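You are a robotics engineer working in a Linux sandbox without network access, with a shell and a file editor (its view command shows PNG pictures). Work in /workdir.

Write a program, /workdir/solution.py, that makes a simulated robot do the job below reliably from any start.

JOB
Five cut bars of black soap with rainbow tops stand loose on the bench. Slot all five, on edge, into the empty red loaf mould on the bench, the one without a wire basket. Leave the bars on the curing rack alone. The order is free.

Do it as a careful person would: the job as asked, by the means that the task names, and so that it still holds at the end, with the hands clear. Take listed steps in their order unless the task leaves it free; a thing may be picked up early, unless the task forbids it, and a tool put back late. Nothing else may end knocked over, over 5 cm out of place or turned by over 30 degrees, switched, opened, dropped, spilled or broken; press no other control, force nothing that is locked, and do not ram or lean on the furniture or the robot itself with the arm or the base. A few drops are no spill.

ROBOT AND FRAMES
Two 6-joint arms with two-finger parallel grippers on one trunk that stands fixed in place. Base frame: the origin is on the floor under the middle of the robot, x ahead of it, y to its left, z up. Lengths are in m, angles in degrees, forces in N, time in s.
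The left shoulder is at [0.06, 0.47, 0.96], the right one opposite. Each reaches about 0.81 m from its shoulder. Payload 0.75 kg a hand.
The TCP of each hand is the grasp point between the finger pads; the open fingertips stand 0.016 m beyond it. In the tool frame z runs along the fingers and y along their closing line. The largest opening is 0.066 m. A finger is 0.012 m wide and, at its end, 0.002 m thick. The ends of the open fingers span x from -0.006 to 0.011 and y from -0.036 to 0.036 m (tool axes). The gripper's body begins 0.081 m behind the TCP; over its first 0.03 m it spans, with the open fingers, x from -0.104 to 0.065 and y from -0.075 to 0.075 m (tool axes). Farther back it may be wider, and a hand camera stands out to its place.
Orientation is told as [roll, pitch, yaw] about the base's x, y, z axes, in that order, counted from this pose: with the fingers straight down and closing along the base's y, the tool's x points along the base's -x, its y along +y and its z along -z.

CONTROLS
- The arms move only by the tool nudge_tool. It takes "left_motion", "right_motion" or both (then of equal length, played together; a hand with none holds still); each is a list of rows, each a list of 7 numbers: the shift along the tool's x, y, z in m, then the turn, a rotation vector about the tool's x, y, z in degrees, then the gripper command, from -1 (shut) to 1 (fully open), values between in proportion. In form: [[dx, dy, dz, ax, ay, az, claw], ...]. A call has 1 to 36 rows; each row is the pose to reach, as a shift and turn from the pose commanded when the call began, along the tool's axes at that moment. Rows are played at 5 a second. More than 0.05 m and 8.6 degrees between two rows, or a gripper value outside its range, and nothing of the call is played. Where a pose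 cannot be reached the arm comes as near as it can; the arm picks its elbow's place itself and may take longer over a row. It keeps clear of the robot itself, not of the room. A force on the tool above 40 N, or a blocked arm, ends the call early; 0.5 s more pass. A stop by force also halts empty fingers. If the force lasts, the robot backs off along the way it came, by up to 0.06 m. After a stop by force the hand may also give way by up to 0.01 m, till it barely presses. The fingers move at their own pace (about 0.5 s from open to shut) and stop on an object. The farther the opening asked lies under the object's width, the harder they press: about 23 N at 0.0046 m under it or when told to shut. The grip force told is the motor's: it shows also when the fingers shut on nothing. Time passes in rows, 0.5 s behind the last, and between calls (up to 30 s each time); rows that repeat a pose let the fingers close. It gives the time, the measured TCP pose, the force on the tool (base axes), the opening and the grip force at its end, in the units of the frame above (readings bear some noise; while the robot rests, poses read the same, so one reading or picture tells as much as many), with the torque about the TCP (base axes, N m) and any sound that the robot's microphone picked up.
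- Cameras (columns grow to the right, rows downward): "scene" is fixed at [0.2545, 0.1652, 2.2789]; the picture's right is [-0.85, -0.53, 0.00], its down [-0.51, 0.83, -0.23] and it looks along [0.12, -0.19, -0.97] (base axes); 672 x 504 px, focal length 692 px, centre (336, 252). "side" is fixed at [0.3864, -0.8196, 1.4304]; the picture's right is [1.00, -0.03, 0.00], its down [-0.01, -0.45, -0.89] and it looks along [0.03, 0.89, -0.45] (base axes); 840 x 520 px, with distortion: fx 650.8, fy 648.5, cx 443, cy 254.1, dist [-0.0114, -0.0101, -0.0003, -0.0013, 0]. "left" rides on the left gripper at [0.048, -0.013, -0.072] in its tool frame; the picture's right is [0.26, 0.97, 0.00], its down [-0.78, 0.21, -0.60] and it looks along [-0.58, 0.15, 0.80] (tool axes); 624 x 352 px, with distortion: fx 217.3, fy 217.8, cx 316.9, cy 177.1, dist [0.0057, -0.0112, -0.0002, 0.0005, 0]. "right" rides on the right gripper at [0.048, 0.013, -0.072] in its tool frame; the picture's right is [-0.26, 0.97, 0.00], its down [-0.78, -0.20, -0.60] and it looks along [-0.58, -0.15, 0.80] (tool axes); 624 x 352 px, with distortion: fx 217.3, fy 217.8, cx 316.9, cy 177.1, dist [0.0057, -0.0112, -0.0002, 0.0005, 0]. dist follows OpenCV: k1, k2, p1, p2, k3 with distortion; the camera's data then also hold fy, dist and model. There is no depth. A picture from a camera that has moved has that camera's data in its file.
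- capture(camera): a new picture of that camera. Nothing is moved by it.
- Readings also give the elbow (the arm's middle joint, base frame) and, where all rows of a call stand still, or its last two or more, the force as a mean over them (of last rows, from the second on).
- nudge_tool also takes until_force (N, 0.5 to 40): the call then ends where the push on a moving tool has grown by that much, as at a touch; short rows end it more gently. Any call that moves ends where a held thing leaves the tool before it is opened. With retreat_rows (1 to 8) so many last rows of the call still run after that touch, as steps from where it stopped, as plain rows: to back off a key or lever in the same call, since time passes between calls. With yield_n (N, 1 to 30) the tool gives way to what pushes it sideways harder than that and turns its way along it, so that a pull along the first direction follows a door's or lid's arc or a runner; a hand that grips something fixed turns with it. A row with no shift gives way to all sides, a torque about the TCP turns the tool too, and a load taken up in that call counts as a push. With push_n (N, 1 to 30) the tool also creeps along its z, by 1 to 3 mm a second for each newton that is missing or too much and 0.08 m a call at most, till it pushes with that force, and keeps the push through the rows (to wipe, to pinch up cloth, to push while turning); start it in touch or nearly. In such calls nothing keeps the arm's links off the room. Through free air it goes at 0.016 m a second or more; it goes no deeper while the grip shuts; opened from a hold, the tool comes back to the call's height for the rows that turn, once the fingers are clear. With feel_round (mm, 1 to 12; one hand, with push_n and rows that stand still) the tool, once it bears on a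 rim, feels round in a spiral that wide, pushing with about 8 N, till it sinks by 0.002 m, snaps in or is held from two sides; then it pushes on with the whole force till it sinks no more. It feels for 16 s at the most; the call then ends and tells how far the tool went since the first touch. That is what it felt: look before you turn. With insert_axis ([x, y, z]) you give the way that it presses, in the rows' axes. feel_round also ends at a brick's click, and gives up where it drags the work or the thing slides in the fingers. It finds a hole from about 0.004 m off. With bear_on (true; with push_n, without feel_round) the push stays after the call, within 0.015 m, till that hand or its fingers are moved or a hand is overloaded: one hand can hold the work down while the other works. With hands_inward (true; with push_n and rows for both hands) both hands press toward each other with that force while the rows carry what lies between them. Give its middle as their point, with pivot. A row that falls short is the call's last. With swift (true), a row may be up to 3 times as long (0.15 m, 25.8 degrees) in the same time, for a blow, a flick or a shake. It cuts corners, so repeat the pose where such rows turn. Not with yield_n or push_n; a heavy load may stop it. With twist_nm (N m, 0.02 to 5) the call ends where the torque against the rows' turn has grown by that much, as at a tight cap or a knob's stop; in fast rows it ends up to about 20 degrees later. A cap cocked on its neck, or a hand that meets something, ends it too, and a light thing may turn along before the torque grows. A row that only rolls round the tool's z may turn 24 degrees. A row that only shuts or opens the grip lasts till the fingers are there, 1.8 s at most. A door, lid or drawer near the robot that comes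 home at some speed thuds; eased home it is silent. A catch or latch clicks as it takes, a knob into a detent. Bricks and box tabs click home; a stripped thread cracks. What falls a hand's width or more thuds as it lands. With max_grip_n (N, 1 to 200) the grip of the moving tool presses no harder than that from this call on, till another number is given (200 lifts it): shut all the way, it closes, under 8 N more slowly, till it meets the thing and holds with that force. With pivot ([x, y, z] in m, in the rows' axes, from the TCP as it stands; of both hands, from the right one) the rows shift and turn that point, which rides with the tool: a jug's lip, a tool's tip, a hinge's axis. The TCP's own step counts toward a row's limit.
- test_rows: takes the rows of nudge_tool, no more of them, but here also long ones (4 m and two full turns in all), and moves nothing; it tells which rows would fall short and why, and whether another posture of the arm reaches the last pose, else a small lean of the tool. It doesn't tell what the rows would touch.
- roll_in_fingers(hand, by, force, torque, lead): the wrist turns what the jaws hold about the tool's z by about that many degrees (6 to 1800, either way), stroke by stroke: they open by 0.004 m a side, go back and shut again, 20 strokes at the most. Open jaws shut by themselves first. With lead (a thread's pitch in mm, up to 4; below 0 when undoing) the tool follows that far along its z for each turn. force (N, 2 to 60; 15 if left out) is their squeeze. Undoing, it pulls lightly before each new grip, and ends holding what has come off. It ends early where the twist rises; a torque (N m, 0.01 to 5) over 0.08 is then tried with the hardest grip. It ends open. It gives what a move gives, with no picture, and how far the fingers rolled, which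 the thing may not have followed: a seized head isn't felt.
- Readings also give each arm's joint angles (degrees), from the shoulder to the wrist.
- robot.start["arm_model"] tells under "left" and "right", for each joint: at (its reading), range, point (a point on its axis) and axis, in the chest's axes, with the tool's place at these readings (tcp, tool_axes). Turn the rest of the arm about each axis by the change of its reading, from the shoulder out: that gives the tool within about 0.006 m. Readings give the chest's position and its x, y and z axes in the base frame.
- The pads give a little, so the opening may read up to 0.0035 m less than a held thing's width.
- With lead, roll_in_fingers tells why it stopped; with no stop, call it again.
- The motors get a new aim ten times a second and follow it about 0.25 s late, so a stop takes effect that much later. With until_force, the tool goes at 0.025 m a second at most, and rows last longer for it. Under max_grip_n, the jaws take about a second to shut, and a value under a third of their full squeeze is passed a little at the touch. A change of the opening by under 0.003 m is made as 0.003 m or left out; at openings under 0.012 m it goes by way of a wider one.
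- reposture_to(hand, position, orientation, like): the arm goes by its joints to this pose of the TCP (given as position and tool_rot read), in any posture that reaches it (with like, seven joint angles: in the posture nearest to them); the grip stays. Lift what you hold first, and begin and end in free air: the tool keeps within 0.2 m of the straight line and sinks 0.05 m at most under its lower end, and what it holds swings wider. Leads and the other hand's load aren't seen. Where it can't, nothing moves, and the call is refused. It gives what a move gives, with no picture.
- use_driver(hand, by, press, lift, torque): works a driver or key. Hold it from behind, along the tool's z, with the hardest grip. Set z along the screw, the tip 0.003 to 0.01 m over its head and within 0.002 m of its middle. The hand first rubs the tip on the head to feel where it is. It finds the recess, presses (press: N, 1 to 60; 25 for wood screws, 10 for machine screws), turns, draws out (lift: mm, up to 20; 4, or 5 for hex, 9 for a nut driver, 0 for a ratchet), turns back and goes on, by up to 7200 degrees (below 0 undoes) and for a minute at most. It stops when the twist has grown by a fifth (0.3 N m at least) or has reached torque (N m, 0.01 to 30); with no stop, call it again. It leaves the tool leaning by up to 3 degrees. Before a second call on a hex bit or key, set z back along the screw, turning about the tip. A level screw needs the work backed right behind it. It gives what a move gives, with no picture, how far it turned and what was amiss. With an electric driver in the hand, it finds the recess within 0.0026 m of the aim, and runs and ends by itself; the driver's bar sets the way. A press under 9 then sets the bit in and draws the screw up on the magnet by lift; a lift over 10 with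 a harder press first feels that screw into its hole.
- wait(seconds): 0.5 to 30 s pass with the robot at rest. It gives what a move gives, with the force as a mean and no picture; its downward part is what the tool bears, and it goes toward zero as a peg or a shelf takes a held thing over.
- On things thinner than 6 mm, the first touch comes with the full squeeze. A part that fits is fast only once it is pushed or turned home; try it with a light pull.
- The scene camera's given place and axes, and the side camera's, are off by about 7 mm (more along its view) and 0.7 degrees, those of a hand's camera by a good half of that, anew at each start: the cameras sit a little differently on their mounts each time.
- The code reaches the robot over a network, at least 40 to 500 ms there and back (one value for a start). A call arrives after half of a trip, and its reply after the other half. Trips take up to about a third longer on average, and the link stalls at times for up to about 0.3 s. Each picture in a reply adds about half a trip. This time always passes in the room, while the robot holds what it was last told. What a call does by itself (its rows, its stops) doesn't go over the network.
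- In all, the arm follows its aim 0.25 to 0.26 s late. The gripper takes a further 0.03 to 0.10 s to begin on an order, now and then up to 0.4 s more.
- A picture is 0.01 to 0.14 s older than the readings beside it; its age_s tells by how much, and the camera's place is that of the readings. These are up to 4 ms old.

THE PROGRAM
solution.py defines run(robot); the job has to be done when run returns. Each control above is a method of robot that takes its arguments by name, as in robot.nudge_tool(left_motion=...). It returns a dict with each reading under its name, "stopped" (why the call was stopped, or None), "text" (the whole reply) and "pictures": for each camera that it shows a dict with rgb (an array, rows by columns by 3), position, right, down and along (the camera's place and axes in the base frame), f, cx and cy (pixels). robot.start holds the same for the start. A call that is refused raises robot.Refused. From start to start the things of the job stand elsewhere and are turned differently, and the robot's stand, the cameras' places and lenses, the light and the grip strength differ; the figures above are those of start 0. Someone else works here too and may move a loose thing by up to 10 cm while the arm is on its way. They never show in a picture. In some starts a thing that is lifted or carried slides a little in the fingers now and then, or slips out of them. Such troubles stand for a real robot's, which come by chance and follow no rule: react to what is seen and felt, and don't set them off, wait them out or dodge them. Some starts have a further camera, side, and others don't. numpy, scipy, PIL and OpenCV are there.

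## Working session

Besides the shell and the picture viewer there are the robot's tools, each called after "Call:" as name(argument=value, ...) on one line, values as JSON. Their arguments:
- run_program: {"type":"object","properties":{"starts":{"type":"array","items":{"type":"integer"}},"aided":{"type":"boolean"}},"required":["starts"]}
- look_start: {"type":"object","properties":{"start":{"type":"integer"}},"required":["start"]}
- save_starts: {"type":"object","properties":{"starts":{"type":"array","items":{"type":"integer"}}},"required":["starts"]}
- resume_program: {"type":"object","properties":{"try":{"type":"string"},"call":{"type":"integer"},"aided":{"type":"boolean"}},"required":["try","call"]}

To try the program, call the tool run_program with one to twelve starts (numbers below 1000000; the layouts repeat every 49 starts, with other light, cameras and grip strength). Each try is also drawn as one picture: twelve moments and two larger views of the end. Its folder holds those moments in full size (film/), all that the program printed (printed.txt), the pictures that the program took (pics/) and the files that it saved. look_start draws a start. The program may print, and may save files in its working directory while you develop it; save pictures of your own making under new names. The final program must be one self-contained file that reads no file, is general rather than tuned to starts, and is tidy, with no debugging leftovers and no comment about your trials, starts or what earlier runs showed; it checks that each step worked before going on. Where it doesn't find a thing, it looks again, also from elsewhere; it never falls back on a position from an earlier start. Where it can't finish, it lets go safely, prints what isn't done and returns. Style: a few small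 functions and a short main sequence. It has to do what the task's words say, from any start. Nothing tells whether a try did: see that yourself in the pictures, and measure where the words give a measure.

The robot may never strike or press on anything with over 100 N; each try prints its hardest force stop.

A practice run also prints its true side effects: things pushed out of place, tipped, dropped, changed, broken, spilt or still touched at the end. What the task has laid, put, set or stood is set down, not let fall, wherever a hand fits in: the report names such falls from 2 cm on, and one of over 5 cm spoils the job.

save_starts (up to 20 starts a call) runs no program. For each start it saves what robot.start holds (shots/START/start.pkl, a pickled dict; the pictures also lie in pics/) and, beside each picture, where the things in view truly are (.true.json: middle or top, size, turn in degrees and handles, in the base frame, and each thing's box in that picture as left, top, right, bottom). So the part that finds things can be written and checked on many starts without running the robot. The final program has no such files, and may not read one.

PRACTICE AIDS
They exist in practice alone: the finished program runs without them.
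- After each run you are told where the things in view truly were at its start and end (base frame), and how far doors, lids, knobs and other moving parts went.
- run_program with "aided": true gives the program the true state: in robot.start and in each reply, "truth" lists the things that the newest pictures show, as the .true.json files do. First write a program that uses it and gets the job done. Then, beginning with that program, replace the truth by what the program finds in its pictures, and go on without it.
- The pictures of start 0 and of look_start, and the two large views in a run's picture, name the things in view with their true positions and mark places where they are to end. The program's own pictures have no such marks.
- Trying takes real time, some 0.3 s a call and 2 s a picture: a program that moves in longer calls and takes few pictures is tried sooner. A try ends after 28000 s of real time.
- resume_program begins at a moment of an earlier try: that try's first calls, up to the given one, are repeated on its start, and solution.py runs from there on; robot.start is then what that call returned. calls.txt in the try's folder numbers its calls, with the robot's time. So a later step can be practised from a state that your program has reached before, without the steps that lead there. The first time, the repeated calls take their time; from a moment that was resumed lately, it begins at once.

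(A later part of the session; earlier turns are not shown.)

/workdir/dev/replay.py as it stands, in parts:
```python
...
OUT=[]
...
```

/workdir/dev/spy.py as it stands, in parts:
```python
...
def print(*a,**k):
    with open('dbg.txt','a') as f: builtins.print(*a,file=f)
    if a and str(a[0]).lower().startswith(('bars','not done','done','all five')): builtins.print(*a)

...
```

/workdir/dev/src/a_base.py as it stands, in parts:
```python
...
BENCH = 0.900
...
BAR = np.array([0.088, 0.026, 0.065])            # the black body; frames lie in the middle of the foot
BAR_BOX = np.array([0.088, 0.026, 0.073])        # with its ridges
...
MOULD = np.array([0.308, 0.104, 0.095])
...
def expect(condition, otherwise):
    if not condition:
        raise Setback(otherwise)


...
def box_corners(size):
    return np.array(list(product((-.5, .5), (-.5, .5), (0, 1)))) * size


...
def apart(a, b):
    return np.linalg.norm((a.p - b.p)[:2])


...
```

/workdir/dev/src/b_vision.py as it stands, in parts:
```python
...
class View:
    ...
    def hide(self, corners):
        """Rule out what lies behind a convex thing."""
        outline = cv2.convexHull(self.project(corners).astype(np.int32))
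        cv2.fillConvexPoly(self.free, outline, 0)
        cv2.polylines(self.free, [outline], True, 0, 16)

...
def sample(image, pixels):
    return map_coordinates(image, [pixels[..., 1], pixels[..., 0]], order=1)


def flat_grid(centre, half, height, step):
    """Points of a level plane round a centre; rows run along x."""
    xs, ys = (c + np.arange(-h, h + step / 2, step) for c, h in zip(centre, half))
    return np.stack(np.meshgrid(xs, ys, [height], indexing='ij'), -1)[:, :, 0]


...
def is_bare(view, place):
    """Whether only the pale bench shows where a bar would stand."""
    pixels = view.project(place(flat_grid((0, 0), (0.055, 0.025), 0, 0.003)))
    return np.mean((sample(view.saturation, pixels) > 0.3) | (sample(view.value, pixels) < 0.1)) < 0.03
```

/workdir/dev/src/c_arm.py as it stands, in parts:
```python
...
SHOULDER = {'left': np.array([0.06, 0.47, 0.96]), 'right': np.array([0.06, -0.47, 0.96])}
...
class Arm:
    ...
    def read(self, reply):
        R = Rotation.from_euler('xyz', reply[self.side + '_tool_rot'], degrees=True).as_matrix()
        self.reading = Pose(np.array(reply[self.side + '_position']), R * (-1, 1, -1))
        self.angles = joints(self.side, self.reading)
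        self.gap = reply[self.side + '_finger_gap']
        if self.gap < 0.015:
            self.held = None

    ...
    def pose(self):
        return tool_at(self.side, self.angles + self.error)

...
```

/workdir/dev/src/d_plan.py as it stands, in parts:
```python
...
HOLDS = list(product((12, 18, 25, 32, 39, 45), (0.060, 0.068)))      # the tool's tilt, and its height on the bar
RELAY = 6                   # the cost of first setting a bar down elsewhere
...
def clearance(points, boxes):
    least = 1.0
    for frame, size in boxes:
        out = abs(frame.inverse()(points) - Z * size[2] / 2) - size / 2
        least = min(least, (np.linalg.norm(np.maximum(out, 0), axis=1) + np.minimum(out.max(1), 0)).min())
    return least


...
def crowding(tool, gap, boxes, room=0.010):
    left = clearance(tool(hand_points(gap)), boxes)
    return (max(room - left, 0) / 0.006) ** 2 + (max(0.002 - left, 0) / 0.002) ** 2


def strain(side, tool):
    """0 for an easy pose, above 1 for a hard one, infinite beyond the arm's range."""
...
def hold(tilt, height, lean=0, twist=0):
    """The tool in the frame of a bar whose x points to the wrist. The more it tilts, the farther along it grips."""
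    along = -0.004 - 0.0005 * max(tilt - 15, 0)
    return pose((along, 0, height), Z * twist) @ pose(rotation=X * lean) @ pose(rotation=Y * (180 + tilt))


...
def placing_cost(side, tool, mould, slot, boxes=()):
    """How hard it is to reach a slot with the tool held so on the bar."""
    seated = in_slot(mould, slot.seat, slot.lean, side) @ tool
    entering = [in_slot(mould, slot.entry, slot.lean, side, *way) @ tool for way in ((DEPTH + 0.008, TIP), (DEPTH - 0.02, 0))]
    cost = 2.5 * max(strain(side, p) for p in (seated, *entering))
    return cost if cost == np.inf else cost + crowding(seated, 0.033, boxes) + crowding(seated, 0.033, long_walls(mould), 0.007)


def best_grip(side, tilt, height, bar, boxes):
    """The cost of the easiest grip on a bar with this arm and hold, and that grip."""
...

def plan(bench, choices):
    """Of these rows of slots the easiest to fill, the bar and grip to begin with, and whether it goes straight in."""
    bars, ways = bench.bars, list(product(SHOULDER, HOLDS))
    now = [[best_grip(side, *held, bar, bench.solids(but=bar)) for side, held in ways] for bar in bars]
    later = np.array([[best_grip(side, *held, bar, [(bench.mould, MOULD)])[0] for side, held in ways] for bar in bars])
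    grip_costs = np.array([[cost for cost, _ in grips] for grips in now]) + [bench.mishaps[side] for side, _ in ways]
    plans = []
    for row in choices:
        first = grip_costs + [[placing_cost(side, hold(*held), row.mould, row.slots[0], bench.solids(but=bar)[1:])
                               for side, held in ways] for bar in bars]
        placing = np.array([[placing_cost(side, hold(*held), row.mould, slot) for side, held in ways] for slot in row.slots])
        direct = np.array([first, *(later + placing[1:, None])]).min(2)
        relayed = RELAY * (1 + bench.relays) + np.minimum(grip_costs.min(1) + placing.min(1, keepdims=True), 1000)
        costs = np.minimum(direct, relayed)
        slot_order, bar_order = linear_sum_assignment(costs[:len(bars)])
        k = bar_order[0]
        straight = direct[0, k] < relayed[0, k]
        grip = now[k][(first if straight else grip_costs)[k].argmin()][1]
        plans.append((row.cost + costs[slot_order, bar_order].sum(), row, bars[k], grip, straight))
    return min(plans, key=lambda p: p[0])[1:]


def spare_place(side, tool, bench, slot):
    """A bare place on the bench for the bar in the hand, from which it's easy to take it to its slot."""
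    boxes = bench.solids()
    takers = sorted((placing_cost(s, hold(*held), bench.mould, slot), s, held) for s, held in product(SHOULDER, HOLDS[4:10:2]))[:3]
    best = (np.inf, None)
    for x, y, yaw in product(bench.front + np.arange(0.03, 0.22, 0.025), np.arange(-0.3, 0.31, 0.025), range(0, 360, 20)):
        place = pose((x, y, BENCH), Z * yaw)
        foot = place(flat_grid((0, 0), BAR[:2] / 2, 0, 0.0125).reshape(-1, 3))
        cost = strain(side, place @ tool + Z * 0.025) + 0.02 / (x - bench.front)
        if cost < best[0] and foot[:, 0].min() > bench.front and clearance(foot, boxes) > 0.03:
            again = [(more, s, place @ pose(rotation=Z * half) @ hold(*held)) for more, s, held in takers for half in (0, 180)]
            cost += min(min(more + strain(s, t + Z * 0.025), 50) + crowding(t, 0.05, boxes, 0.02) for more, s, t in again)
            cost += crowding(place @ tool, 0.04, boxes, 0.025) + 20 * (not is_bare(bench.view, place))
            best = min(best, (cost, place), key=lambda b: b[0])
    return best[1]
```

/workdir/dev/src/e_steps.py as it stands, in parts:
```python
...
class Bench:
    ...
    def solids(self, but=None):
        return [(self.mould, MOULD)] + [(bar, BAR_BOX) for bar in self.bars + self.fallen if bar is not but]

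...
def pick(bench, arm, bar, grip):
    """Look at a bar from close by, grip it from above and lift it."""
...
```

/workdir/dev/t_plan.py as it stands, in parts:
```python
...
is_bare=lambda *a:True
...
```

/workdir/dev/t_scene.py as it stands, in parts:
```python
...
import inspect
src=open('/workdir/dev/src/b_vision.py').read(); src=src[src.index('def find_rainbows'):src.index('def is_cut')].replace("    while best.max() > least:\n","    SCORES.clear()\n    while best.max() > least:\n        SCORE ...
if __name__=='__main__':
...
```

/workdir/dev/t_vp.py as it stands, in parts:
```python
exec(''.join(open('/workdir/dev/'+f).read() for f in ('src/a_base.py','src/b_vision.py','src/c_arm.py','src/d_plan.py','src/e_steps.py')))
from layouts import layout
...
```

```bash
cd /workdir/dev; cat src/e_steps.py; cat build.sh exp.sh spy.py sm.py
```

```text
# ---------------------------------------------------------------- the steps

def is_in(mould, bar):
    return np.all(abs(mould.inverse()(bar.p)[:2]) < HOLLOW[:2] / 2)


class Bench:
    """The mould and the bars as last seen, and the slots that are still to be filled."""

    def __init__(self, robot, arms):
        self.robot, self.arms = robot, arms
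        self.offset = np.zeros(3)           # from where the scene camera sees a thing to where the hands find it
        self.view, self.mould, self.slots = None, None, None
        self.bars, self.slotted, self.fallen = [], [], []
        self.front = np.inf                 # the bench is known to reach this near
        self.mishaps, self.relays = dict.fromkeys(SHOULDER, 0), 0

    def solids(self, but=None):
        return [(self.mould, MOULD)] + [(bar, BAR_BOX) for bar in self.bars + self.fallen if bar is not but]

    def views(self):
        """The bench from the scene camera, and then from each empty hand."""
        self.view = View(self.robot.capture(camera='scene')['pictures']['scene'])
        self.view.camera += self.offset
        yield self.view
        for arm, y in product(self.arms.values(), (0.1, 0.35)):
            if not arm.held:
                arm.claw = 1.0
                arm.swing(within_reach(arm.side, pose((0.42, np.copysign(y, SHOULDER[arm.side][1]), BENCH + 0.3), Y * 144)
                                       @ pose(rotation=Z * 180)))
                view = arm.look()
                arm.park()
                yield view

    def survey(self):
        mould, standing, wanted = None, [], COUNT - sum(bool(arm.held) for arm in self.arms.values())
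        for view in self.views():
            mould = mould or find_mould(view)
            standing += [bar for bar in find_rainbows(view, *WORKPLACE) if all(apart(bar, b) > 0.02 for b in standing)]
            shot('scene', view, [(mould, MOULD, None)] * bool(mould) + [(b, BAR, None) for b in standing])  #D
            if mould and len(standing) >= wanted:
                break
        expect(mould, 'the mould is not to be seen')
        self.mould = facing(mould, self.mould.R[:, 0] if self.mould else X)
        self.slotted = [bar for bar in standing[:wanted] if is_in(mould, bar)]
        self.bars = [bar for bar in standing[:wanted] if not is_in(mould, bar)]
        print('SURVEY call', self.robot.n, 'loose', len(self.bars), 'in', len(self.slotted), 'flat', len(self.fallen), 'at', np.sort([round(self.mould.inverse()(b.p)[0] * 1e3) for b in self.slotted]))  #D


def viewpoint(side, mould, azimuth):
    """Where a hand points at the mould from so many degrees beside its shoulder and has it across its picture."""
    inward = turn(Z * azimuth) @ unit((mould.p - SHOULDER[side]) * (1, 1, 0))
    middle = mould(Z * MOULD[2])
    wrist = middle - 0.44 * unit(0.9 * inward - Z) - SHOULDER[side]
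    wrist = SHOULDER[side] + unit(wrist) * np.clip(np.linalg.norm(wrist), 0.35, 0.54)
    pointing = unit(middle - wrist)
    along = mould.R[:, 0] * np.sign(mould.R[:, 0] @ np.cross(inward, Z))
    across = unit(along - pointing * (along @ pointing))
    tool = Pose(wrist + HAND * pointing, np.array([np.cross(across, pointing), across, pointing]).T)
    return tool_at(side, joints(side, tool @ pose(rotation=Z * 15 * np.sign(SHOULDER[side][1]))).clip(-165, 165))


def calibrate(bench):
    """Look at the mould from several sides with each hand, and work out what the joints' readings are off by."""
    arms, before, looks = list(bench.arms.values()), bench.mould, []
    for k, arm in enumerate(arms):
        for azimuth in (-35, 0, 35):
            arm.swing(viewpoint(arm.side, bench.mould, azimuth))
            looks.append((k, arm.angles, arm.look()))
        arm.find_fingers([view for _, _, view in looks[-3:]])
        arm.park()

    def camera(x, k, angles):
        return tool_at(arms[k].side, angles + x[3:].reshape(2, 6)[k] * JOINT_DOUBT) @ arms[k].eye

    def mould(x):
        return before @ pose((*x[:2] * 0.015, 0), Z * x[2])

    def misses(x):
        seen = [mould(x).inverse() @ camera(x, k, angles) @ sighting for k, angles, sighting in sightings]
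        rows = [np.r_[(s(Z * MOULD[2]) - Z * MOULD[2]) / 0.002, turn_vector(s.R) / 0.4] for s in seen]
        return np.concatenate([x, *(row / (1 + row @ row / 16) ** 0.25 for row in rows)])

    x = np.zeros(15)
    for rough in (True, False, False):
        sightings = []
        for k, angles, view in looks:
            view.camera = camera(x, k, angles)
            if rough:
                guess = find_red_box(view, bench.mould.p, (0.05, 0.05), heading(bench.mould) + np.arange(-12, 13, 3))[0]
                seen, marks = fit_mould(view, guess, (16, 10, 6, 3, 2), 0.02, 4)
            else:
                seen, marks = fit_mould(view, mould(x), (8, 5, 3, 2), 0.004, 0.8)
            shot('cal', view, [(seen, MOULD, marks)])  #D
            print('   cal', k, len(marks), fmt(mould(x).inverse() @ seen))  #D
            if len(marks) > 80:
                sightings.append((k, angles, view.camera.inverse() @ seen))
        x = least_squares(misses, x).x
        print('   errors', np.round(x[3:].reshape(2, 6) * JOINT_DOUBT, 1).tolist(), 'mould', np.round(mould(x).p[:2], 3), '%.1f' % heading(mould(x)), 'rms', np.round(np.sqrt((misses(x)[15:].reshape(-1, 6) ** 2).mean(1)), 1))  #D
    bench.survey()
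    expect(len({k for k, _, _ in sightings}) == 2 and apart(bench.mould, before) < 0.005, 'the hands did not see the mould well')
    for arm, error in zip(arms, x[3:].reshape(2, 6)):
        arm.error = error * JOINT_DOUBT
    bench.offset += mould(x).p - before.p
    bench.front = min(frame(box_corners(size))[:, 0].min() for frame, size in bench.solids()) + bench.offset[0]


def pick(bench, arm, bar, grip):
    """Look at a bar from close by, grip it from above and lift it."""
    def tool(height=0):
        return facing(seen, grip.way) @ grip.tool + Z * height

    seen, arm.claw = bar, 1.0
    arm.swing(within_reach(arm.side, tool(0.085)))
    view = arm.look()
    around = find_rainbows(view, bar.p, (0.14, 0.14), least=0.83)
    same = [b for b in around if apart(b, bar) < 0.02 and b.R[:, 0] @ bar.R[:, 0] > 0.97]
    new = [(b, BAR_BOX) for b in around if all(apart(b, known) > 0.025 for known in bench.bars + bench.slotted)]
    shot('hover', view, [(b, BAR, None) for b in around])  #D
    expect(same and clearance(tool()(hand_points(grip.gap)), new) > 0.005, 'a bar is not where it was')
    seen, marks = fit_bar(view, same[0], (6, 3, 2), (0.005, 0.005, 0.002), (0, 0, 2))
    print('   hover', fmt(bar.inverse() @ seen), len(marks))  #D
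    arm.fingers(grip.gap)
    arm.move(within_reach(arm.side, tool(0.065), 0.59), tool(0.04))
    view = arm.look()
    hovered, (seen, marks) = seen, fit_bar(view, seen, (6, 3, 2), 0.002, (0, 0, 1))
    shot('near', view, [(seen, BAR, marks)])  #D
    print('   near', fmt(hovered.inverse() @ seen), len(marks), 'tool', fmt(tool(0.04).inverse() @ arm.pose))  #D
    expect(len(ridge_marks(view, seen)) >= 4 and apart(seen, hovered) < 0.008, 'the bar is not under the hand')
    arm.move(tool(), step=0.012, learn=0)
    print('   down', np.round(facing(bar, grip.way).R.T @ (arm.pose.p - tool().p) * 1e3, 1))  #D
    expect(arm.pose.p[2] - tool().p[2] < 0.006, 'the fingers do not get down round the bar')
    arm.fingers(0)
    if not 0.021 < arm.gap < 0.030:
        arm.fingers(grip.gap)
        raise Setback('the fingers did not shut on the bar')
    arm.take(seen)
    bench.bars = [other for other in bench.bars if other is not bar]
    print('   take', fmt(grip.tool @ facing(arm.held, -X)), 'gap', arm.gap, 'y %.1f' % (arm.held(Z * RIDGE_Z)[1] * 1e3))  #D
    arm.rise()


def let_go(arm, shift=0):
    arm.fingers(0.034)
    arm.held = None
    arm.move(arm.pose + shift + Z * 0.03, step=0.015, learn=0)


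def sight(arm, mould, least_ends):
    """The mould as the hand sees it past the bar that it holds, or None."""
    view = arm.track()
    seen, marks = fit_mould(view, mould, (9, 5, 3, 2), (0.004, 0.004, 0.003), (0.5, 0.5, 1.5))
    sides, ends = (np.sum(abs(marks[:, k]) == MOULD[k] / 2) for k in (1, 0))
    tag = 'high' if least_ends else 'low'  #D
    shot(tag, view, [(seen, MOULD, marks), (arm.pose @ arm.held, BAR, None)])  #D
    print('  ', tag, fmt(mould.inverse() @ seen), '%d/%d' % (sides, ends))  #D
    return upright(seen, MOULD[2]) if sides >= 20 and ends >= least_ends else None


def approach(bench, arm, slot):
    """Bring the held bar over its slot; the mould as seen from there."""
    def over(mould, height, tip, beyond):
        bar = in_slot(mould, slot.entry, slot.lean, arm.side, height, tip, PLAY)
        back = in_slot(mould, 0, 0, arm.side).R[:, 0]
        return within_reach(arm.side, drawn_back(bar @ arm.grip, back, mould(Z * MOULD[2]) - back * beyond), 0.585)

    for _ in range(3):
        expect(placing_cost(arm.side, arm.grip, bench.mould, slot) < 25, 'the slot is out of reach with this grip')
        arm.swing(over(bench.mould, DEPTH + 0.045, 0, 0.01))
        mould = sight(arm, bench.mould, 10)
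        if mould:
            arm.move(over(mould, DEPTH + 0.016, TIP, MOULD[1] / 2), step=0.02)
            mould = sight(arm, mould, 0)
        if mould:
            return mould
        print('Setback: NOMOULD')  #D
        bench.mould = facing(find_mould(next(bench.views())) or bench.mould, bench.mould.R[:, 0])
    raise Setback('the mould is not where it was')


def height_in_mould(arm):
    """How high the held bar is over the mould's floor; infinite if it hangs askew."""
    arm.track()
    bar = arm.pose @ arm.held
    return bar(box_corners(BAR))[:, 2].min() - BENCH - FLOOR if abs(bar.R[2, 0]) < 0.12 else np.inf


def enter(arm, mould, slot):
    """Dip one end of the held bar into the mould, lay it against its wall and swing the other end in."""
    def tool(depth, tip, play):
        return in_slot(mould, slot.entry, slot.lean, arm.side, DEPTH - depth, tip, play) @ arm.grip

    arm.move(tool(-0.012, TIP, PLAY), tool(-0.006, TIP, PLAY), step=0.008)
    arm.move(tool(0.0065, TIP, PLAY), tool(0.0065, TIP, -PUSH), tool(0.007, TIP * 0.2, -PUSH), tool(0.014, 0, -PUSH),
             tool(0.036, 0, 0), step=0.003, learn=0)
    height = height_in_mould(arm)
    report(arm, 'sunk', in_slot(mould, slot.entry, slot.lean, arm.side), mould)  #D
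    expect(height < DEPTH - 0.016, 'the bar has caught on the rim')


def lower(arm, mould, slot):
    """Take the bar down from wherever the walls have led it, slide it to its seat and let go."""
    along = mould.R[:, 0]
    for press in (0.005, 0.015, 0.025):
        bar = arm.pose @ arm.grip.inverse()
        floor = arm.pose + Z * (BENCH + FLOOR - bar(box_corners(BAR))[:, 2].min())
        rest = along @ (in_slot(mould, slot.seat, slot.lean, arm.side).p - bar.p)
        if slot.seat > slot.entry and rest > 0.004:
            arm.move(floor, floor + Z * 0.003 + along * (rest + 0.005), step=0.006, learn=0)
        arm.move(floor + along * rest + Z * -press, step=0.008, learn=0)
        height = height_in_mould(arm)
        report(arm, 'down', in_slot(mould, slot.seat, slot.lean, arm.side), mould)  #D
        if height < 0.006:
            print('   left')  #D
            return let_go(arm, along * 0.0004 * slot.lean)
    raise Setback('the bar does not go down to the floor')


def insert(bench, arm, slot):
    mould = approach(bench, arm, slot)
    enter(arm, mould, slot)
    lower(arm, mould, slot)


def set_aside(bench, arm, slot):
    """Stand the held bar on a bare part of the bench."""
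    with suppress(Setback):
        arm.track()
    tool = arm.grip
    tilt = np.degrees(np.arctan2(-tool.R[0, 2], -tool.R[2, 2]))
    tool = Pose(tool.p, turn(Y * min(52 - tilt, 0)) @ tool.R)
    place = spare_place(arm.side, tool, bench, slot)
    print('   ASIDE', fmt(place))  #D
    arm.swing(within_reach(arm.side, place @ tool + Z * 0.125))
    arm.move(place @ tool + Z * 0.025, step=0.02)
    arm.move(place @ tool + Z * -0.006, step=0.005, learn=0)
    expect(arm.pose.p[2] - (place @ tool).p[2] < 0.012, 'the bar does not get down to the bench')
    let_go(arm)


def attempt(step, *arguments):
    """Whether a step has worked; if not, say why."""
    try:
        step(*arguments)
    except Setback as why:
        print('Setback:', why)
        return False
    return True


def slot_next(bench):
    """Take the next bar to its slot; where that is too hard, to a better place on the bench."""
    row, bar, grip, straight = plan(bench, [Row(0, bench.mould, bench.slots)] if bench.slots else rows(bench.mould))
    expect(grip, 'no hand reaches the bar')
    arm, bench.mould = bench.arms[grip.side], row.mould
    print(' PLAN', grip.side, 'bar', np.round(bar.p[:2], 3), 'grip', fmt(grip.tool @ pose(rotation=Y * 180)), 'gap %.3f' % grip.gap, 'slot', np.round(row.slots[0], 3), 'direct' if straight else 'RELAY')  #D
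    slot = row.slots[0]
    before = min([row.mould.inverse()(b.p)[0] for b in bench.slotted], default=1)
    slot = slot._replace(entry=np.clip(before - slot.spacing + 0.003, 0.0018 * slot.lean - 0.107, slot.entry))
    pick(bench, arm, bar, grip)
    for _ in range(3 if straight else 0):
        if arm.held and attempt(insert, bench, arm, slot):
            bench.slots, bench.relays = row.slots[1:], 0
            return
    bench.mishaps[arm.side] += 2 * straight
    bench.relays += not straight
    set_aside(bench, arm, slot)


def clear_and_look(bench):
    for arm in bench.arms.values():
        if arm.held:
            set_aside(bench, arm, (bench.slots or rows(bench.mould)[0].slots)[0])
        arm.park()
    bench.survey()


def run(robot):
    robot = Spy(robot)  #D
    bench = Bench(robot, {side: Arm(robot, side) for side in SHOULDER})
    calibrated = False
    for _ in range(16):
        if not attempt(clear_and_look, bench):
            continue
        if not calibrated:
            calibrated = attempt(calibrate, bench)
        elif bench.bars and bench.slots != []:
            attempt(slot_next, bench)
        else:
            break
    robot.save()  #D
    print('bars in the mould:', len(bench.slotted))
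    verdict(robot)  #D
#!/bin/bash
# usage: build.sh [final]
cd /workdir/dev
if [ "$1" = final ]; then cat src/[a-f]_*.py | grep -v '#D$' > ../solution.py
else cat src/[a-f]_*.py draw.py spy.py > ../solution.py; fi
python3 -m py_compile ../solution.py && python3 -m pyflakes ../solution.py 2>/dev/null; wc -l ../solution.py
#!/bin/bash
cd /workdir/dev; (cat src/[a-f]_*.py draw.py spy.py; echo "$2"; cat $1) > ../solution.py; python3 -m py_compile ../solution.py


import pickle
class Spy:
    """Logs every call."""
    def __init__(s,robot):
        s.robot=robot; s.start=robot.start; s.Refused=robot.Refused; s.log=[('start',None,robot.start)]; s.last=dict(robot.start); s.n=0; s.mould=([t for t in robot.start.get('truth',[]) if t['name']=='empty loaf mould'] or [None])[0]
    def __getattr__(s,name):
        def call(**k):
            r=getattr(s.robot,name)(**k); s.n+=1; s.last.update(r); s.mould=([t for t in r.get('truth',[]) if t['name']=='empty loaf mould'] or [s.mould])[0]; s.log.append((name,k,r))
            if r.get('stopped'): print('   STOP',s.n,r['stopped'])
            extra=[l for l in r.get('text','').split('\n') if l and not l.startswith(('left_','right_','left joints','right joints','chest','clock','force stops'))and 'stops so far' not in l]
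            if extra and name!='capture': print('   TEXT',s.n,' '.join(extra)[:200])
            return r
        return call
    def save(s): pickle.dump(s.log,open('log.pkl','wb'))
    def truth(s,name): return [t for t in s.last.get('truth',[]) if t['name']==name]
_shots=[0]
def shot(tag,view,items):
    _shots[0]+=1
    cv2.imwrite('v%03d_%s.jpg'%(_shots[0],tag),overlay(view,items)[:,:,::-1])
def fmt(P): return '[%s | %s]'%(' '.join('%.1f'%a for a in P.p*1e3),' '.join('%.1f'%a for a in turn_vector(P.R)))
def report(arm,tag,slot,mould):
    robot=arm.robot; o=['    ',tag]
    if arm.held: o+=['est',fmt(slot.inverse()@arm.pose@facing(arm.held,-X))]
    B=robot.truth('bar of rainbow soap'); M=[robot.mould] if robot.mould else []
    if B and M:
        b=min(B,key=lambda t:np.linalg.norm(t['centre']-arm.pose.p+Z*0.02)); m=M[0]
        F=facing(pose(m['centre'],Z*m['yaw']),mould.R[:,0]); q=F.inverse()(b['centre'])
        o+=['true along %d across %d z %d tilt %s yaw %d'%(q[0]*1e3,round(q[1]*1e3*np.sign(F.R[:,1]@slot.R[:,0])),round((b['centre'][2]-0.942)*1e3),b.get('tilt'),(b['yaw']-m['yaw'])%180-90),'M',m['centre'],m['yaw']]
    print(*o)
import builtins
def print(*a,**k):
    with open('dbg.txt','a') as f: builtins.print(*a,file=f)
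    if a and str(a[0]).lower().startswith(('bars','not done','done','all five')): builtins.print(*a)

def verdict(robot):
    B=robot.truth('bar of rainbow soap'); M=[robot.mould] if robot.mould else []
    if not (B and M): return
    m=M[0]; F=pose(m['centre'],Z*m['yaw']); o=[]
    for b in B:
        q=F.inverse()(b['centre'])
        o.append('in%d/%d/%d'%(q[0]*1e3,round((b['centre'][2]-0.942)*1e3),b['tilt']) if abs(q[0])<.15 and abs(q[1])<.045 else 'OUT%s/%d'%(b['centre'],b['tilt']))
    m0=[t for t in robot.start['truth'] if t['name']=='empty loaf mould']
    print('VERDICT',*sorted(o),'mould moved',np.round((np.array(m['centre'])-m0[0]['centre'])[:2]*1e3) if m0 else '',m['yaw']-m0[0]['yaw'] if m0 else '')
import sys,glob,re
for d in sorted(glob.glob('/workdir/runs/%s_*'%sys.argv[1]),key=lambda d:int(d.split('start')[1])):
    try: L=open(d+'/dbg.txt').read().split('\n')
    except FileNotFoundError: print(d,'no dbg'); continue
    o=[d.split('/')[-1]]
    for l in L:
        w=l.split()
        if not w: continue
        if w[0]=='PLAN': o.append('|'+w[1][0]+('' if 'direct' in l else 'RELAY'))
        elif w[0]=='SURVEY':
            t='(%s)'%'/'.join(re.findall(r'(?:loose|in|flat) (\d)',l)).replace('/0)',')')
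            if o[-1]!=t: o.append(t)
        elif w[0]=='STOP': o.append('STOP%s:%s'%(w[1],'slip' if 'left the tool' in l else ' '.join(w[6:10])))
        elif w[0]=='Setback:': o.append('<'+' '.join(w[1:])+'>')
        elif w[0] in('ASIDE','RAISE','TURN'): o.append(w[0])
        elif w[0]=='left': o.append('ok')
        elif w[0]=='VERDICT': o.append('\n    '+l)
    print(*o)
```

View /workdir/start0/pics/000_scene.png

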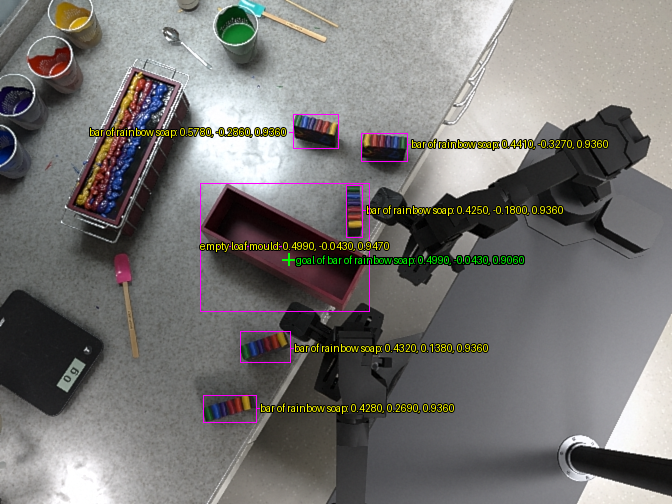

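```bash
cd /workdir/dev; cat t_plan.py replay.py t_rel.py layouts.py; cat x_head.py x_b.py x_topple.py; nproc; free -g
```

```text
exec(open('/workdir/dev/replay.py').read())
from layouts import layout
import time
is_bare=lambda *a:True
def one(s):
    m,b,_=layout(s); t0=time.time(); B=Bench(None,{})
    B.mould=pose((*m['centre'][:2],BENCH),Z*m['yaw']); B.bars=[pose((*t['centre'][:2],BENCH),Z*t['yaw']) for t in b]; B.front=min(t["centre"][0] for t in b); o=[]
    for _ in range(9):
        if not B.bars: break
        row,bar,g,direct=plan(B,[Row(0,B.mould,B.slots)] if B.slots else rows(B.mould)); B.mould=row.mould
        if not B.slots and direct: o.append('%d/%d%s'%(row.slots[0].lean,row.slots[0].entry*1e3,'R' if row.mould.R[0,0]<-.5 else ''))
        T=facing(bar,g.way)@g.tool; cl=clearance(T(hand_points(g.gap)),B.solids(but=bar))
        tilt=np.degrees(np.arcsin(g.tool.R[2,0]/np.hypot(g.tool.R[2,0],g.tool.R[2,2]))); lean=np.degrees(np.arcsin(g.tool.R[2,1])); H=hold(tilt,g.tool.p[2])
        B.bars=[x for x in B.bars if x is not bar]; st=strain(g.side,T+Z*.025)
        t='%s%.0f%s%s%s%s'%(g.side[0],tilt,'h' if g.tool.p[2]>0.065 else '','/%.0f'%lean if abs(lean)>1 else '',' c%d'%(cl*1e3) if cl<0.005 else '',' s%.0f'%st if st>1 else '')
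        if direct:
            c=placing_cost(g.side,H,B.mould,row.slots[0],B.solids()[1:]); o.append(t+(' p%.0f'%c if c>1.5 else '')); B.slots=row.slots[1:]
        else:
            p=spare_place(g.side,H,B,row.slots[0]); B.bars.append(p); o.append('RELAY '+t)
    return ' '.join(['%2d'%s,'|'.join(o)])
from multiprocessing import Pool
for l in Pool(2).map(one,[int(a) for a in sys.argv[1:]] or range(49)): builtins.print(l)
import sys,pickle,glob,os,builtins
exec(''.join(open('/workdir/dev/'+f).read() for f in sorted('src/'+x for x in os.listdir('/workdir/dev/src'))+['draw.py','spy.py']))
OUT=[]
def print(*a,**k): OUT.append(' '.join(map(str,a)))
def load(run): return pickle.load(open(glob.glob('/workdir/runs/%s/log.pkl'%run)[0],'rb'))
class Replay:
    Refused=KeyError
    def __init__(s,log): s.log=log; s.start=log[0][2]; s.n=0
    def __getattr__(s,name):
        def call(**k):
            s.n+=1; assert s.log[s.n][0]==name,(s.n,name,s.log[s.n][0]); return s.log[s.n][2]
        return call
exec(open('/workdir/dev/replay.py').read())
from layouts import layout
np.set_printoptions(suppress=True,linewidth=200,precision=1)
P=builtins.print
ways=list(product(SHOULDER,HOLDS))
for s in map(int,sys.argv[1:]):
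    m,b,_=layout(s); mould=facing(pose((*m['centre'][:2],BENCH),Z*m['yaw']),X); bars=[pose((*t['centre'][:2],BENCH),Z*t['yaw']) for t in b]
    P('layout',s,m['centre'][:2],round(heading(mould)),[t['centre'][:2] for t in b])
    later=np.array([[best_grip(side,*held,bar,[(mould,MOULD)])[0] for side,held in ways] for bar in bars])
    P('  grip l',later[:,:12].min(1),'r',later[:,12:].min(1))
    for row in rows(mould)[:5]:
        pl=np.array([[placing_cost(side,hold(*held),row.mould,slot) for side,held in ways] for slot in row.slots])
        P('  row',row.cost,'l',pl[:,:12].min(1),'r',pl[:,12:].min(1))
import pickle,json,glob,numpy as np
def layout(s):
    th={}
    for f in glob.glob(f'/workdir/shots/{s}/pics/*.true.json'):
        for t in json.load(open(f))['things']:
            th[(t['name'],tuple(t.get('centre',t.get('top',[0]))))]=t
    m=[t for t in th.values() if t['name']=='empty loaf mould'][0]
    b=[t for t in th.values() if t['name']=='bar of rainbow soap']
    return m,b,list(th.values())
def setup(robot):
    arm=Arm(robot,'left'); arm.error=np.array([1.0,0.5,-0.1,0.2,-0.1,-0.5]); arm.mount=pose((-0.001,0.0017,0.0038)).inverse()
    return arm
def flat(robot):
    return [(t['centre'],t['yaw'],t['tilt']) for t in robot.truth('bar of rainbow soap') if t['centre'][1]>0.1 and t['centre'][0]>0.33]
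def run(robot):
    robot=Spy(robot); arm=setup(robot)
    c,yaw,_=flat(robot)[0]
    F=facing(pose((c[0],c[1],BENCH),Z*(yaw+90)),-X)   # x outward over the foot
    O=F@pose((0.036,0,0))
    n=[0]
    def look(tag):
        v=arm.look(); cv2.imwrite('l%d.png'%n[0],v.data['rgb'][:,:,::-1]); n[0]+=1
        builtins.print(tag,np.round(O.inverse()(arm.pose.p)*1e3,1),np.round(arm.angles),arm.gap,np.round(robot.last['left_contact_force']),robot.last['left_finger_force'],[(np.round(O.inverse()(c)*1e3).tolist(),y,t) for c,y,t in flat(robot)])
    # O: x outward over the foot, z up; origin at the foot's lower edge
    O=F@pose((0.036+PUSH,0,0))
    def tool(theta,dx=0,dz=0):
        R=turn(Y*(theta-BETA))@turn(Z*90)@turn(Y*180)
        if abs(joints('left',O@Pose(np.zeros(3),turn(Z*90)@turn(Y*180)))[5])>130: R=R@turn(Z*180)
        sg=np.sign((turn(Y*-theta)@R)[0,1])
        b=0.070-0.066*np.cos(np.radians(BETA))
        B=turn(Y*theta)@np.array([-b,0,0.026])+(dx,0,dz)
        return O@Pose(B-R@np.array([0.004,sg*0.033,0.016]),R)
    arm.claw=1.0
    arm.swing(tool(0,-PUSH-0.01,0.06)); arm.move(tool(0,-PUSH-0.01,0.02)); arm.move(tool(0,-PUSH-0.01,0.004),step=0.006); look('down')
    arm.move(tool(0,0,0.004),step=0.004); look('pushed')
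    arm.move(tool(0,0,-C),step=0.004,learn=0); look('press')
    arm.fingers(SHUT,max_grip_n=GRIP); look('shut')
    for a in range(0,75,15):
        arm.move(*[tool(t,SLIDE*t/75,-C) for t in (a+3,a+6,a+9,a+12,a+15)],learn=0); look(a+15)
        if flat(robot)[0][2]>105-a: break
    arm.fingers(OPEN); look('open'); arm.move(arm.pose@pose(Z*-0.04)+Z*0.02,step=0.01,learn=0); look('end')
def setup(robot):
    arm=Arm(robot,'left'); arm.error=np.array([1.0,0.5,-0.1,0.2,-0.1,-0.5]); arm.mount=pose((-0.001,0.0017,0.0038)).inverse()
    return arm
def flat(robot):
    return [(t['centre'],t['yaw'],t['tilt']) for t in robot.truth('bar of rainbow soap') if t['centre'][1]>0.1 and t['centre'][0]>0.33]
def run(robot):
    robot=Spy(robot); arm=setup(robot)
    Arm(robot,'right').park()
    F=facing(pose((0.392,0.218,BENCH),Z*(-116+90)),X)
    R=turn(Y*(180-12))
    arm.claw=0.3
    arm.swing(F@Pose(np.array([-0.04,0,0.15]),R))
    for x,z in ((-0.04,0.045),(-0.02,0.045),(-0.015,0.045),(-0.01,0.045),(-0.005,0.045),(0,0.045),(0.005,0.045)):
        arm.move(F@Pose(np.array([x,0,z]),R),step=0.01); arm.look(); builtins.print(np.round(F.inverse()(arm.pose.p)*1e3),flat(robot))
    arm.move(F@Pose(np.array([-0.02,0,0.12]),R)); arm.look(); builtins.print(flat(robot))
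    robot.save()
2
               total        used        free      shared  buff/cache   available
Mem:               3           0           3           0           0           3
Swap:              0           0           0
```

```bash
cd /workdir/dev; cp -r src src_v5; time python3 t_rel.py 0 7 10 23 34 43 | cut -c1-170
```

```text
layout 0 [0.499, -0.043] 3 [[0.428, 0.269], [0.425, -0.18], [0.432, 0.138], [0.441, -0.327], [0.578, -0.286]]
  grip l [0.2 inf 0.3 inf inf] r [inf 0.2 inf 0.2 1.1]
  row 1.5 l [ inf  inf  inf 15.   2.3] r [inf inf  6.  0.  0.]
  row 2.5 l [ inf  inf 34.9  9.3  2.3] r [ inf 17.3  1.4  0.   0. ]
  row 3.5 l [ inf  inf 25.6 11.5  2.3] r [11.5  8.8  0.6  0.   0. ]
  row 5 l [26.3 26.3 25.6 11.5  2.3] r [0.8 0.8 0.6 0.  0. ]
  row 6.5 l [11.5 11.5 11.5 11.5  2.3] r [0. 0. 0. 0. 0.]
layout 7 [0.362, 0.094] -15 [[0.33, 0.389], [0.25, -0.118], [0.381, 0.257], [0.361, -0.166], [0.353, -0.053]]
  grip l [ 0.2  3.6  0.2 18.9  6.8] r [inf 0.2 inf 0.2 0.3]
  row 1.5 l [0.1 0.  0.  0.  0. ] r [23.3  9.8  4.8 11.4  inf]
  row 2.5 l [0. 0. 0. 0. 0.] r [13.5  6.2  5.8 21.   inf]
  row 3.5 l [0. 0. 0. 0. 0.] r [11.3 11.3 18.2  inf  inf]
  row 5 l [0. 0. 0. 0. 0.] r [16.3 16.3 18.2  inf  inf]
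  row 6.5 l [0. 0. 0. 0. 0.] r [inf inf inf inf inf]
layout 10 [0.416, 0.056] -20 [[0.363, 0.241], [0.349, -0.222], [0.486, 0.233], [0.417, -0.114], [0.502, -0.166]]
  grip l [  0.2   inf   0.2 388.2   inf] r [inf 0.2 inf 0.2 1.1]
  row 1.5 l [inf 6.2 0.  0.  0. ] r [20.7  8.   2.9  7.2 23.8]
  row 2.5 l [14.8  0.7  0.   0.   0. ] r [11.2  4.5  3.3 14.2 23.8]
  row 3.5 l [0.1 0.  0.  0.  0. ] r [ 9.5  9.5 13.1  inf 23.8]
  row 5 l [0. 0. 0. 0. 0.] r [12.9 12.9 13.1  inf 23.8]
  row 6.5 l [0. 0. 0. 0. 0.] r [ inf  inf  inf  inf 23.8]
layout 23 [0.457, 0.139] -9 [[0.391, 0.431], [0.382, -0.027], [0.393, 0.339], [0.394, -0.117], [0.517, -0.082]]
  grip l [0.2 0.4 0.2 inf inf] r [inf 2.1 inf 1.  1. ]
  row 1.5 l [14.2  0.1  0.   0.   0. ] r [inf inf inf inf inf]
  row 2.5 l [1.4 0.  0.  0.  0. ] r [inf inf inf inf inf]
  row 3.5 l [0. 0. 0. 0. 0.] r [inf inf inf inf inf]
  row 5 l [0. 0. 0. 0. 0.] r [inf inf inf inf inf]
  row 6.5 l [0. 0. 0. 0. 0.] r [inf inf inf inf inf]
layout 34 [0.485, 0.1] 0 [[0.364, 0.201], [0.417, -0.175], [0.496, 0.32], [0.445, -0.051], [0.548, -0.025]]
  grip l [1.4 inf 0.2 7.5 inf] r [inf 0.2 inf 0.3 4. ]
  row 1.5 l [35.4  3.3  0.   0.   0. ] r [ inf  inf  inf  inf 25.4]
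  row 2.5 l [8.7 0.4 0.  0.  0. ] r [ inf  inf  inf  inf 25.4]
  row 3.5 l [0.1 0.1 0.  0.  0. ] r [ inf  inf  inf 40.9 25.4]
  row 5 l [0. 0. 0. 0. 0.] r [ inf  inf  inf 40.9 25.4]
  row 6.5 l [0. 0. 0. 0. 0.] r [41.3 41.3 41.3 40.9 25.4]
layout 43 [0.481, 0.096] 10 [[0.312, 0.323], [0.433, -0.054], [0.411, 0.289], [0.367, -0.214], [0.544, -0.253]]
  grip l [ 0.2 16.4  0.2  inf  inf] r [inf 0.2 inf 0.2 1. ]
  row 1.5 l [10.   0.2  0.   0.   0. ] r [ inf  inf  inf  inf 19.8]
  row 2.5 l [1.4 0.  0.  0.  0. ] r [ inf  inf  inf  inf 19.8]
  row 3.5 l [0. 0. 0. 0. 0.] r [ inf  inf  inf 36.2 19.8]
  row 5 l [0. 0. 0. 0. 0.] r [ inf  inf  inf 36.2 19.8]
  row 6.5 l [0. 0. 0. 0. 0.] r [42.9 42.9 42.9 36.2 19.8]
real	0m3.123s
user	0m3.180s
sys	0m0.094s
```

```bash
cd /workdir/dev; python3 - <<'E'
import re
p='src/d_plan.py'; s=open(p).read()
old=s[s.index("def plan(bench, choices):"):]
new='''def plan(bench, choices):
    """Of these rows of slots the easiest to fill, the bar and grip to begin with, and whether it goes straight in."""
    bars, ways = bench.bars, list(product(SHOULDER, HOLDS))
    now = [[best_grip(side, *held, bar, bench.solids(but=bar)) for side, held in ways] for bar in bars]
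    later = np.array([[best_grip(side, *held, bar, [(bench.mould, MOULD)])[0] for side, held in ways] for bar in bars])
    grip_costs = np.array([[cost for cost, _ in grips] for grips in now]) + [bench.mishaps[side] for side, _ in ways]
    passing_costs = grip_costs + [((tilt - 39) / 10) ** 2 for _, (tilt, _) in ways]
    plans = []
    for row in choices:
        first = grip_costs + [[placing_cost(side, hold(*held), row.mould, row.slots[0], bench.solids(but=bar)[1:])
                               for side, held in ways] for bar in bars]
        placing = np.array([[placing_cost(side, hold(*held), row.mould, slot) for side, held in ways] for slot in row.slots])
        direct = np.array([first, *(later + placing[1:, None])]).min(2)
        relayed = RELAY * (1 + bench.relays) + np.minimum(passing_costs.min(1) + placing.min(1, keepdims=True), 1000)
        relayed[0] += [1 + 10 * apart(bar, row.mould) for bar in bars]
        costs = np.minimum(direct, relayed)
        slot_order, bar_order = linear_sum_assignment(costs[:len(bars)])
        k = bar_order[0]
        straight = direct[0, k] < relayed[0, k]
        grip = now[k][(first if straight else passing_costs)[k].argmin()][1]
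        plans.append((row.cost + costs[slot_order, bar_order].sum(), row, bars[k], grip, straight))
    return min(plans, key=lambda p: p[0])[1:]


def spare_place(side, tool, bench, slot):
    """A bare place on the bench for the bar in the hand, from which it's easy to take it to its slot."""
    boxes = bench.solids()
    takers = sorted((placing_cost(s, hold(*held), bench.mould, slot) + ((held[0] - 26) / 16) ** 2, s, held)
                    for s, held in product(SHOULDER, HOLDS[::2]))[:5]
    best = (np.inf, None)
    for x, y, yaw in product(bench.front + np.arange(0.03, 0.22, 0.02), np.arange(-0.3, 0.31, 0.02), range(0, 360, 15)):
        place = pose((x, y, BENCH), Z * yaw)
        foot = place(flat_grid((0, 0), BAR[:2] / 2, 0, 0.0125).reshape(-1, 3))
        cost = strain(side, place @ tool + Z * 0.025) + 0.01 / max(foot[:, 0].min() - bench.front, 1e-4)
        if cost < best[0] and clearance(foot, boxes) > 0.02:
            cost += crowding(place @ tool, 0.036, boxes, 0.018) + 20 * (not is_bare(bench.view, place))
            for (more, taker, held), half in product(takers, (0, 180)):
                again = place @ pose(rotation=Z * half) @ hold(*held)
                total = cost + min(more + strain(taker, again + Z * 0.025), 50)
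                if total < best[0]:
                    best = min(best, (total + crowding(again, 0.042, boxes, 0.016), place), key=lambda b: b[0])
    print('   spare cost %.1f' % best[0])  #D
    return best[1]
'''
open(p,'w').write(s.replace(old,new))
p='t_plan.py'; s=open(p).read()
s=s.replace('B.front=min(t["centre"][0] for t in b)','B.front=min(f(box_corners(z))[:,0].min() for f,z in B.solids())')
s=s.replace("B.slots=row.slots[1:]","B.slots=row.slots[1:]; B.relays=0").replace("o.append('RELAY '+t)","B.relays+=1; o.append('RELAY '+t+' >'+OUT[-1].split()[-1])")
s=s.replace("'|'.join(o)])","'|'.join(o),'%.0fs'%(time.time()-t0)])")
open(p,'w').write(s)
E
time python3 t_plan.py 0 7 10 23 34 43 38 46 48
```

```text
 0 14/-47|r25|r25|r32|RELAY l32 >10.4|r39h s3|l45 p2 3s
 7 6/94|l39/-8 s1|l25|r45 p5|l25|RELAY r32 >0.2|l25 5s
10 14/25|l32|l25|RELAY r32 >0.9|l32|RELAY r32/8 >0.9|l32|RELAY r32 >0.6|l32 7s
23 14/25|l25|l25|l32|RELAY r32 >0.5|l18|RELAY r32 >0.5|l18 6s
34 14/25|l32/8|l32|RELAY r45/8 s2 >5.1|l25|RELAY r32 >2.6|l32|RELAY r32 >1.9|l39 7s
43 14/25|l25|l25|RELAY r32 >1.2|l32|RELAY r32 >1.2|l32|RELAY r32/-8 >0.9|l32 8s
38 14/-47|r32|r32|r25|l39h p7|l45 2s
46 14/25|r25|r25|r25|r39h/8 s1|RELAY l32 >0.1|r25 3s
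48 10/76|l39/8|l25|l25|l39|RELAY r39 >0.2|l25 4s
real	0m24.440s
user	0m47.437s
sys	0m0.099s
```

```bash
cd /workdir/dev; python3 - <<'E'
p='src/d_plan.py'; s=open(p).read()
old=s[s.index("        k = bar_order[0]\n"):s.index("def spare_place")]
new='''        k = bar_order[0]
        plans.append((row.cost + costs[slot_order, bar_order].sum(), row, k, first[k], relayed[0, k]))
    _, row, k, first, relayed = min(plans, key=lambda p: p[0])
    passing = now[k][passing_costs[k].argmin()][1]
    expect(passing, 'no hand reaches the bar')
    if first.min() > relayed:
        relayed = RELAY * (1 + bench.relays) + spare_place(passing.side, passing.tool, bench, row.slots[0], but=bars[k])[0]
    return (row, bars[k], passing, False) if first.min() > relayed else (row, bars[k], now[k][first.argmin()][1], True)


'''
s=s.replace(old,new)
s=s.replace('''def spare_place(side, tool, bench, slot):
    """A bare place on the bench for the bar in the hand, from which it's easy to take it to its slot."""
    boxes = bench.solids()
''','''def spare_place(side, tool, bench, slot, but=None):
    """The bare place on the bench from which it's easiest to take the bar in the hand to its slot, and its cost."""
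    boxes = bench.solids(but)
''').replace("    return best[1]\n","    return best\n")
open(p,'w').write(s)
p='src/e_steps.py'; s=open(p).read()
s=s.replace("place = spare_place(arm.side, tool, bench, slot)\n","_, place = spare_place(arm.side, tool, bench, slot)\n    expect(place, 'there is no room to set the bar down')\n")
s=s.replace("    expect(grip, 'no hand reaches the bar')\n","")
s=s.replace("    pick(bench, arm, bar, grip)\n    for _ in range(3 if","    pick(bench, arm, bar, grip)\n    for _ in range(3 if")
s=s.replace("    bench.bars = [other for other in bench.bars if other is not bar]\n","    bench.bars = [other for other in bench.bars if other is not bar]\n    bench.view.hide(bar(box_corners(BAR_BOX)))\n")
open(p,'w').write(s)
p='src/b_vision.py'; s=open(p).read()
s=s.replace("    return np.mean((sample(view.saturation, pixels) > 0.3) | (sample(view.value, pixels) < 0.1)) < 0.03","    taken = (sample(view.saturation, pixels) > 0.3) | (sample(view.value, pixels) < 0.1)\n    return np.mean(taken * sample(view.free, pixels)) < 0.03")
open(p,'w').write(s)
p='t_plan.py'; s=open(p).read()
s=s.replace("p=spare_place(g.side,H,B,row.slots[0]);","p=spare_place(g.side,H,B,row.slots[0])[1];")
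open(p,'w').write(s)
E
time python3 t_plan.py | cut -c1-120; ./build.sh
```

```text
 0 14/-47|r25|r25|r32|l39h p12|l45 p2 4s
 1 14/25|r32|r32|r25|l39h|l39 2s
 2 6/94|r39|r32|r32|l25|l25 3s
 3 6/94|r39|r32|r32|l25|l25 3s
 4 14/25|l25|l25|r39h|r32|r32 3s
 5 14/-47|l25|l25|r32 p2|r39h|r39 3s
 6 14/25|l32|l32|r32|r32|r32 3s
 7 6/94|l39/-8 s1|l25|r45 p5|l25|RELAY r32 >0.2|l25 7s
 8 14/-47|l25|r39h|r39h|l25|r39 3s
 9 14/-11|r25|r25|r25|l39h|l39 2s
10 14/25|l32|l25|RELAY r32 >0.9|l32|RELAY r32/8 >0.9|l32|RELAY r32 >0.6|l32 13s
11 6/94|l39|l32|r32|r25|r25 3s
12 10/76|l45h|l25|l25|r39|r39 2s
13 14/25|l25|l25|r25|r25|r25 3s
14 14/25|l25|l25|l25/-8 c3 s2|r39h|r39/8 3s
15 14/25|r32|r32|r25|l32|l32 3s
16 6/94|l32|l25|r39|r32|r32 3s
17 14/-11|r32|r32|r32/8|l39h|l39 3s
18 14/25|r32h/8|l32|l25|r25|r25 3s
19 14/-47|l25|l25|r39h|r39h|r39/8 2s
20 6/94|r32|r32|r25|l25|l18 3s
21 10/76|r32|r25|r25/-8|l32|l45/16 c0 4s
22 6/94|r39/8|r32|r25|l25|l25 3s
23 14/25|l25|l25|l32|RELAY r32 >0.5|l18|RELAY r32 >0.5|l18 9s
24 10/76|r39/8|r32|r25|l25|l25 3s
25 14/-11|r32|r32|r32|l39h|l39 2s
26 14/25|r25|r25|r25|l39h c3 p2|l45 3s
27 14/25|r32|l32|r25|l25|r25 3s
28 10/76|l32|l39|r39|r25|r25 2s
29 14/25|l25|l39h|l25|r39h|r39 2s
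30 14/25|r25|r32|r25|l25|l25 3s
31 14/25|l25|l25|r25|r25|r25/-16 s2 3s
32 6/94|l25|l39|r39|r25|r25 2s
33 14/25|r25|r25|r18|l32|l32 3s
34 14/25|l32/8|l32|RELAY r45/8 s2 >5.1|l25|RELAY r32 >2.6|l32|RELAY r32 >1.9|l39 12s
35 14/25|r32|r32/8|r25|l39h|l39/-8 3s
36 10/76|l39|l32|l25|l45h/8 c1 s3|r45 p8 3s
37 6/94|l32|l25|r39|r39|r25 3s
38 14/-47|r32|r32|r25|l39h p7|l45 2s
39 14/25|l25|l25|r32|r25|r32 3s
40 14/25|l25|l25|r32|r25|r32 3s
41 14/25|r32/-8 c4|r32|r25|l39h|l39/-16 c4 s2 4s
42 14/25|r32|r32|r25|l25|l25 3s
43 14/25|l25|l25|RELAY r32 >1.2|l32|RELAY r32 >1.2|l32|RELAY r32/-8 >0.9|l32 14s
44 14/-47|l32|r32|r32|l32/-16 s2|r39 3s
45 14/25|r32|r32h|r25|l25|l32 3s
46 14/25|r25|r25|r25|r39h/8 s1|RELAY l32 >0.1|r25 5s
47 10/76|l32|l25|r39|r32|r32 3s
48 10/76|l39/8|l25|l25|l39|RELAY r39 >0.2|l25 6s
1058 ../solution.py
real	1m41.703s
user	3m2.876s
sys	0m0.109s
```

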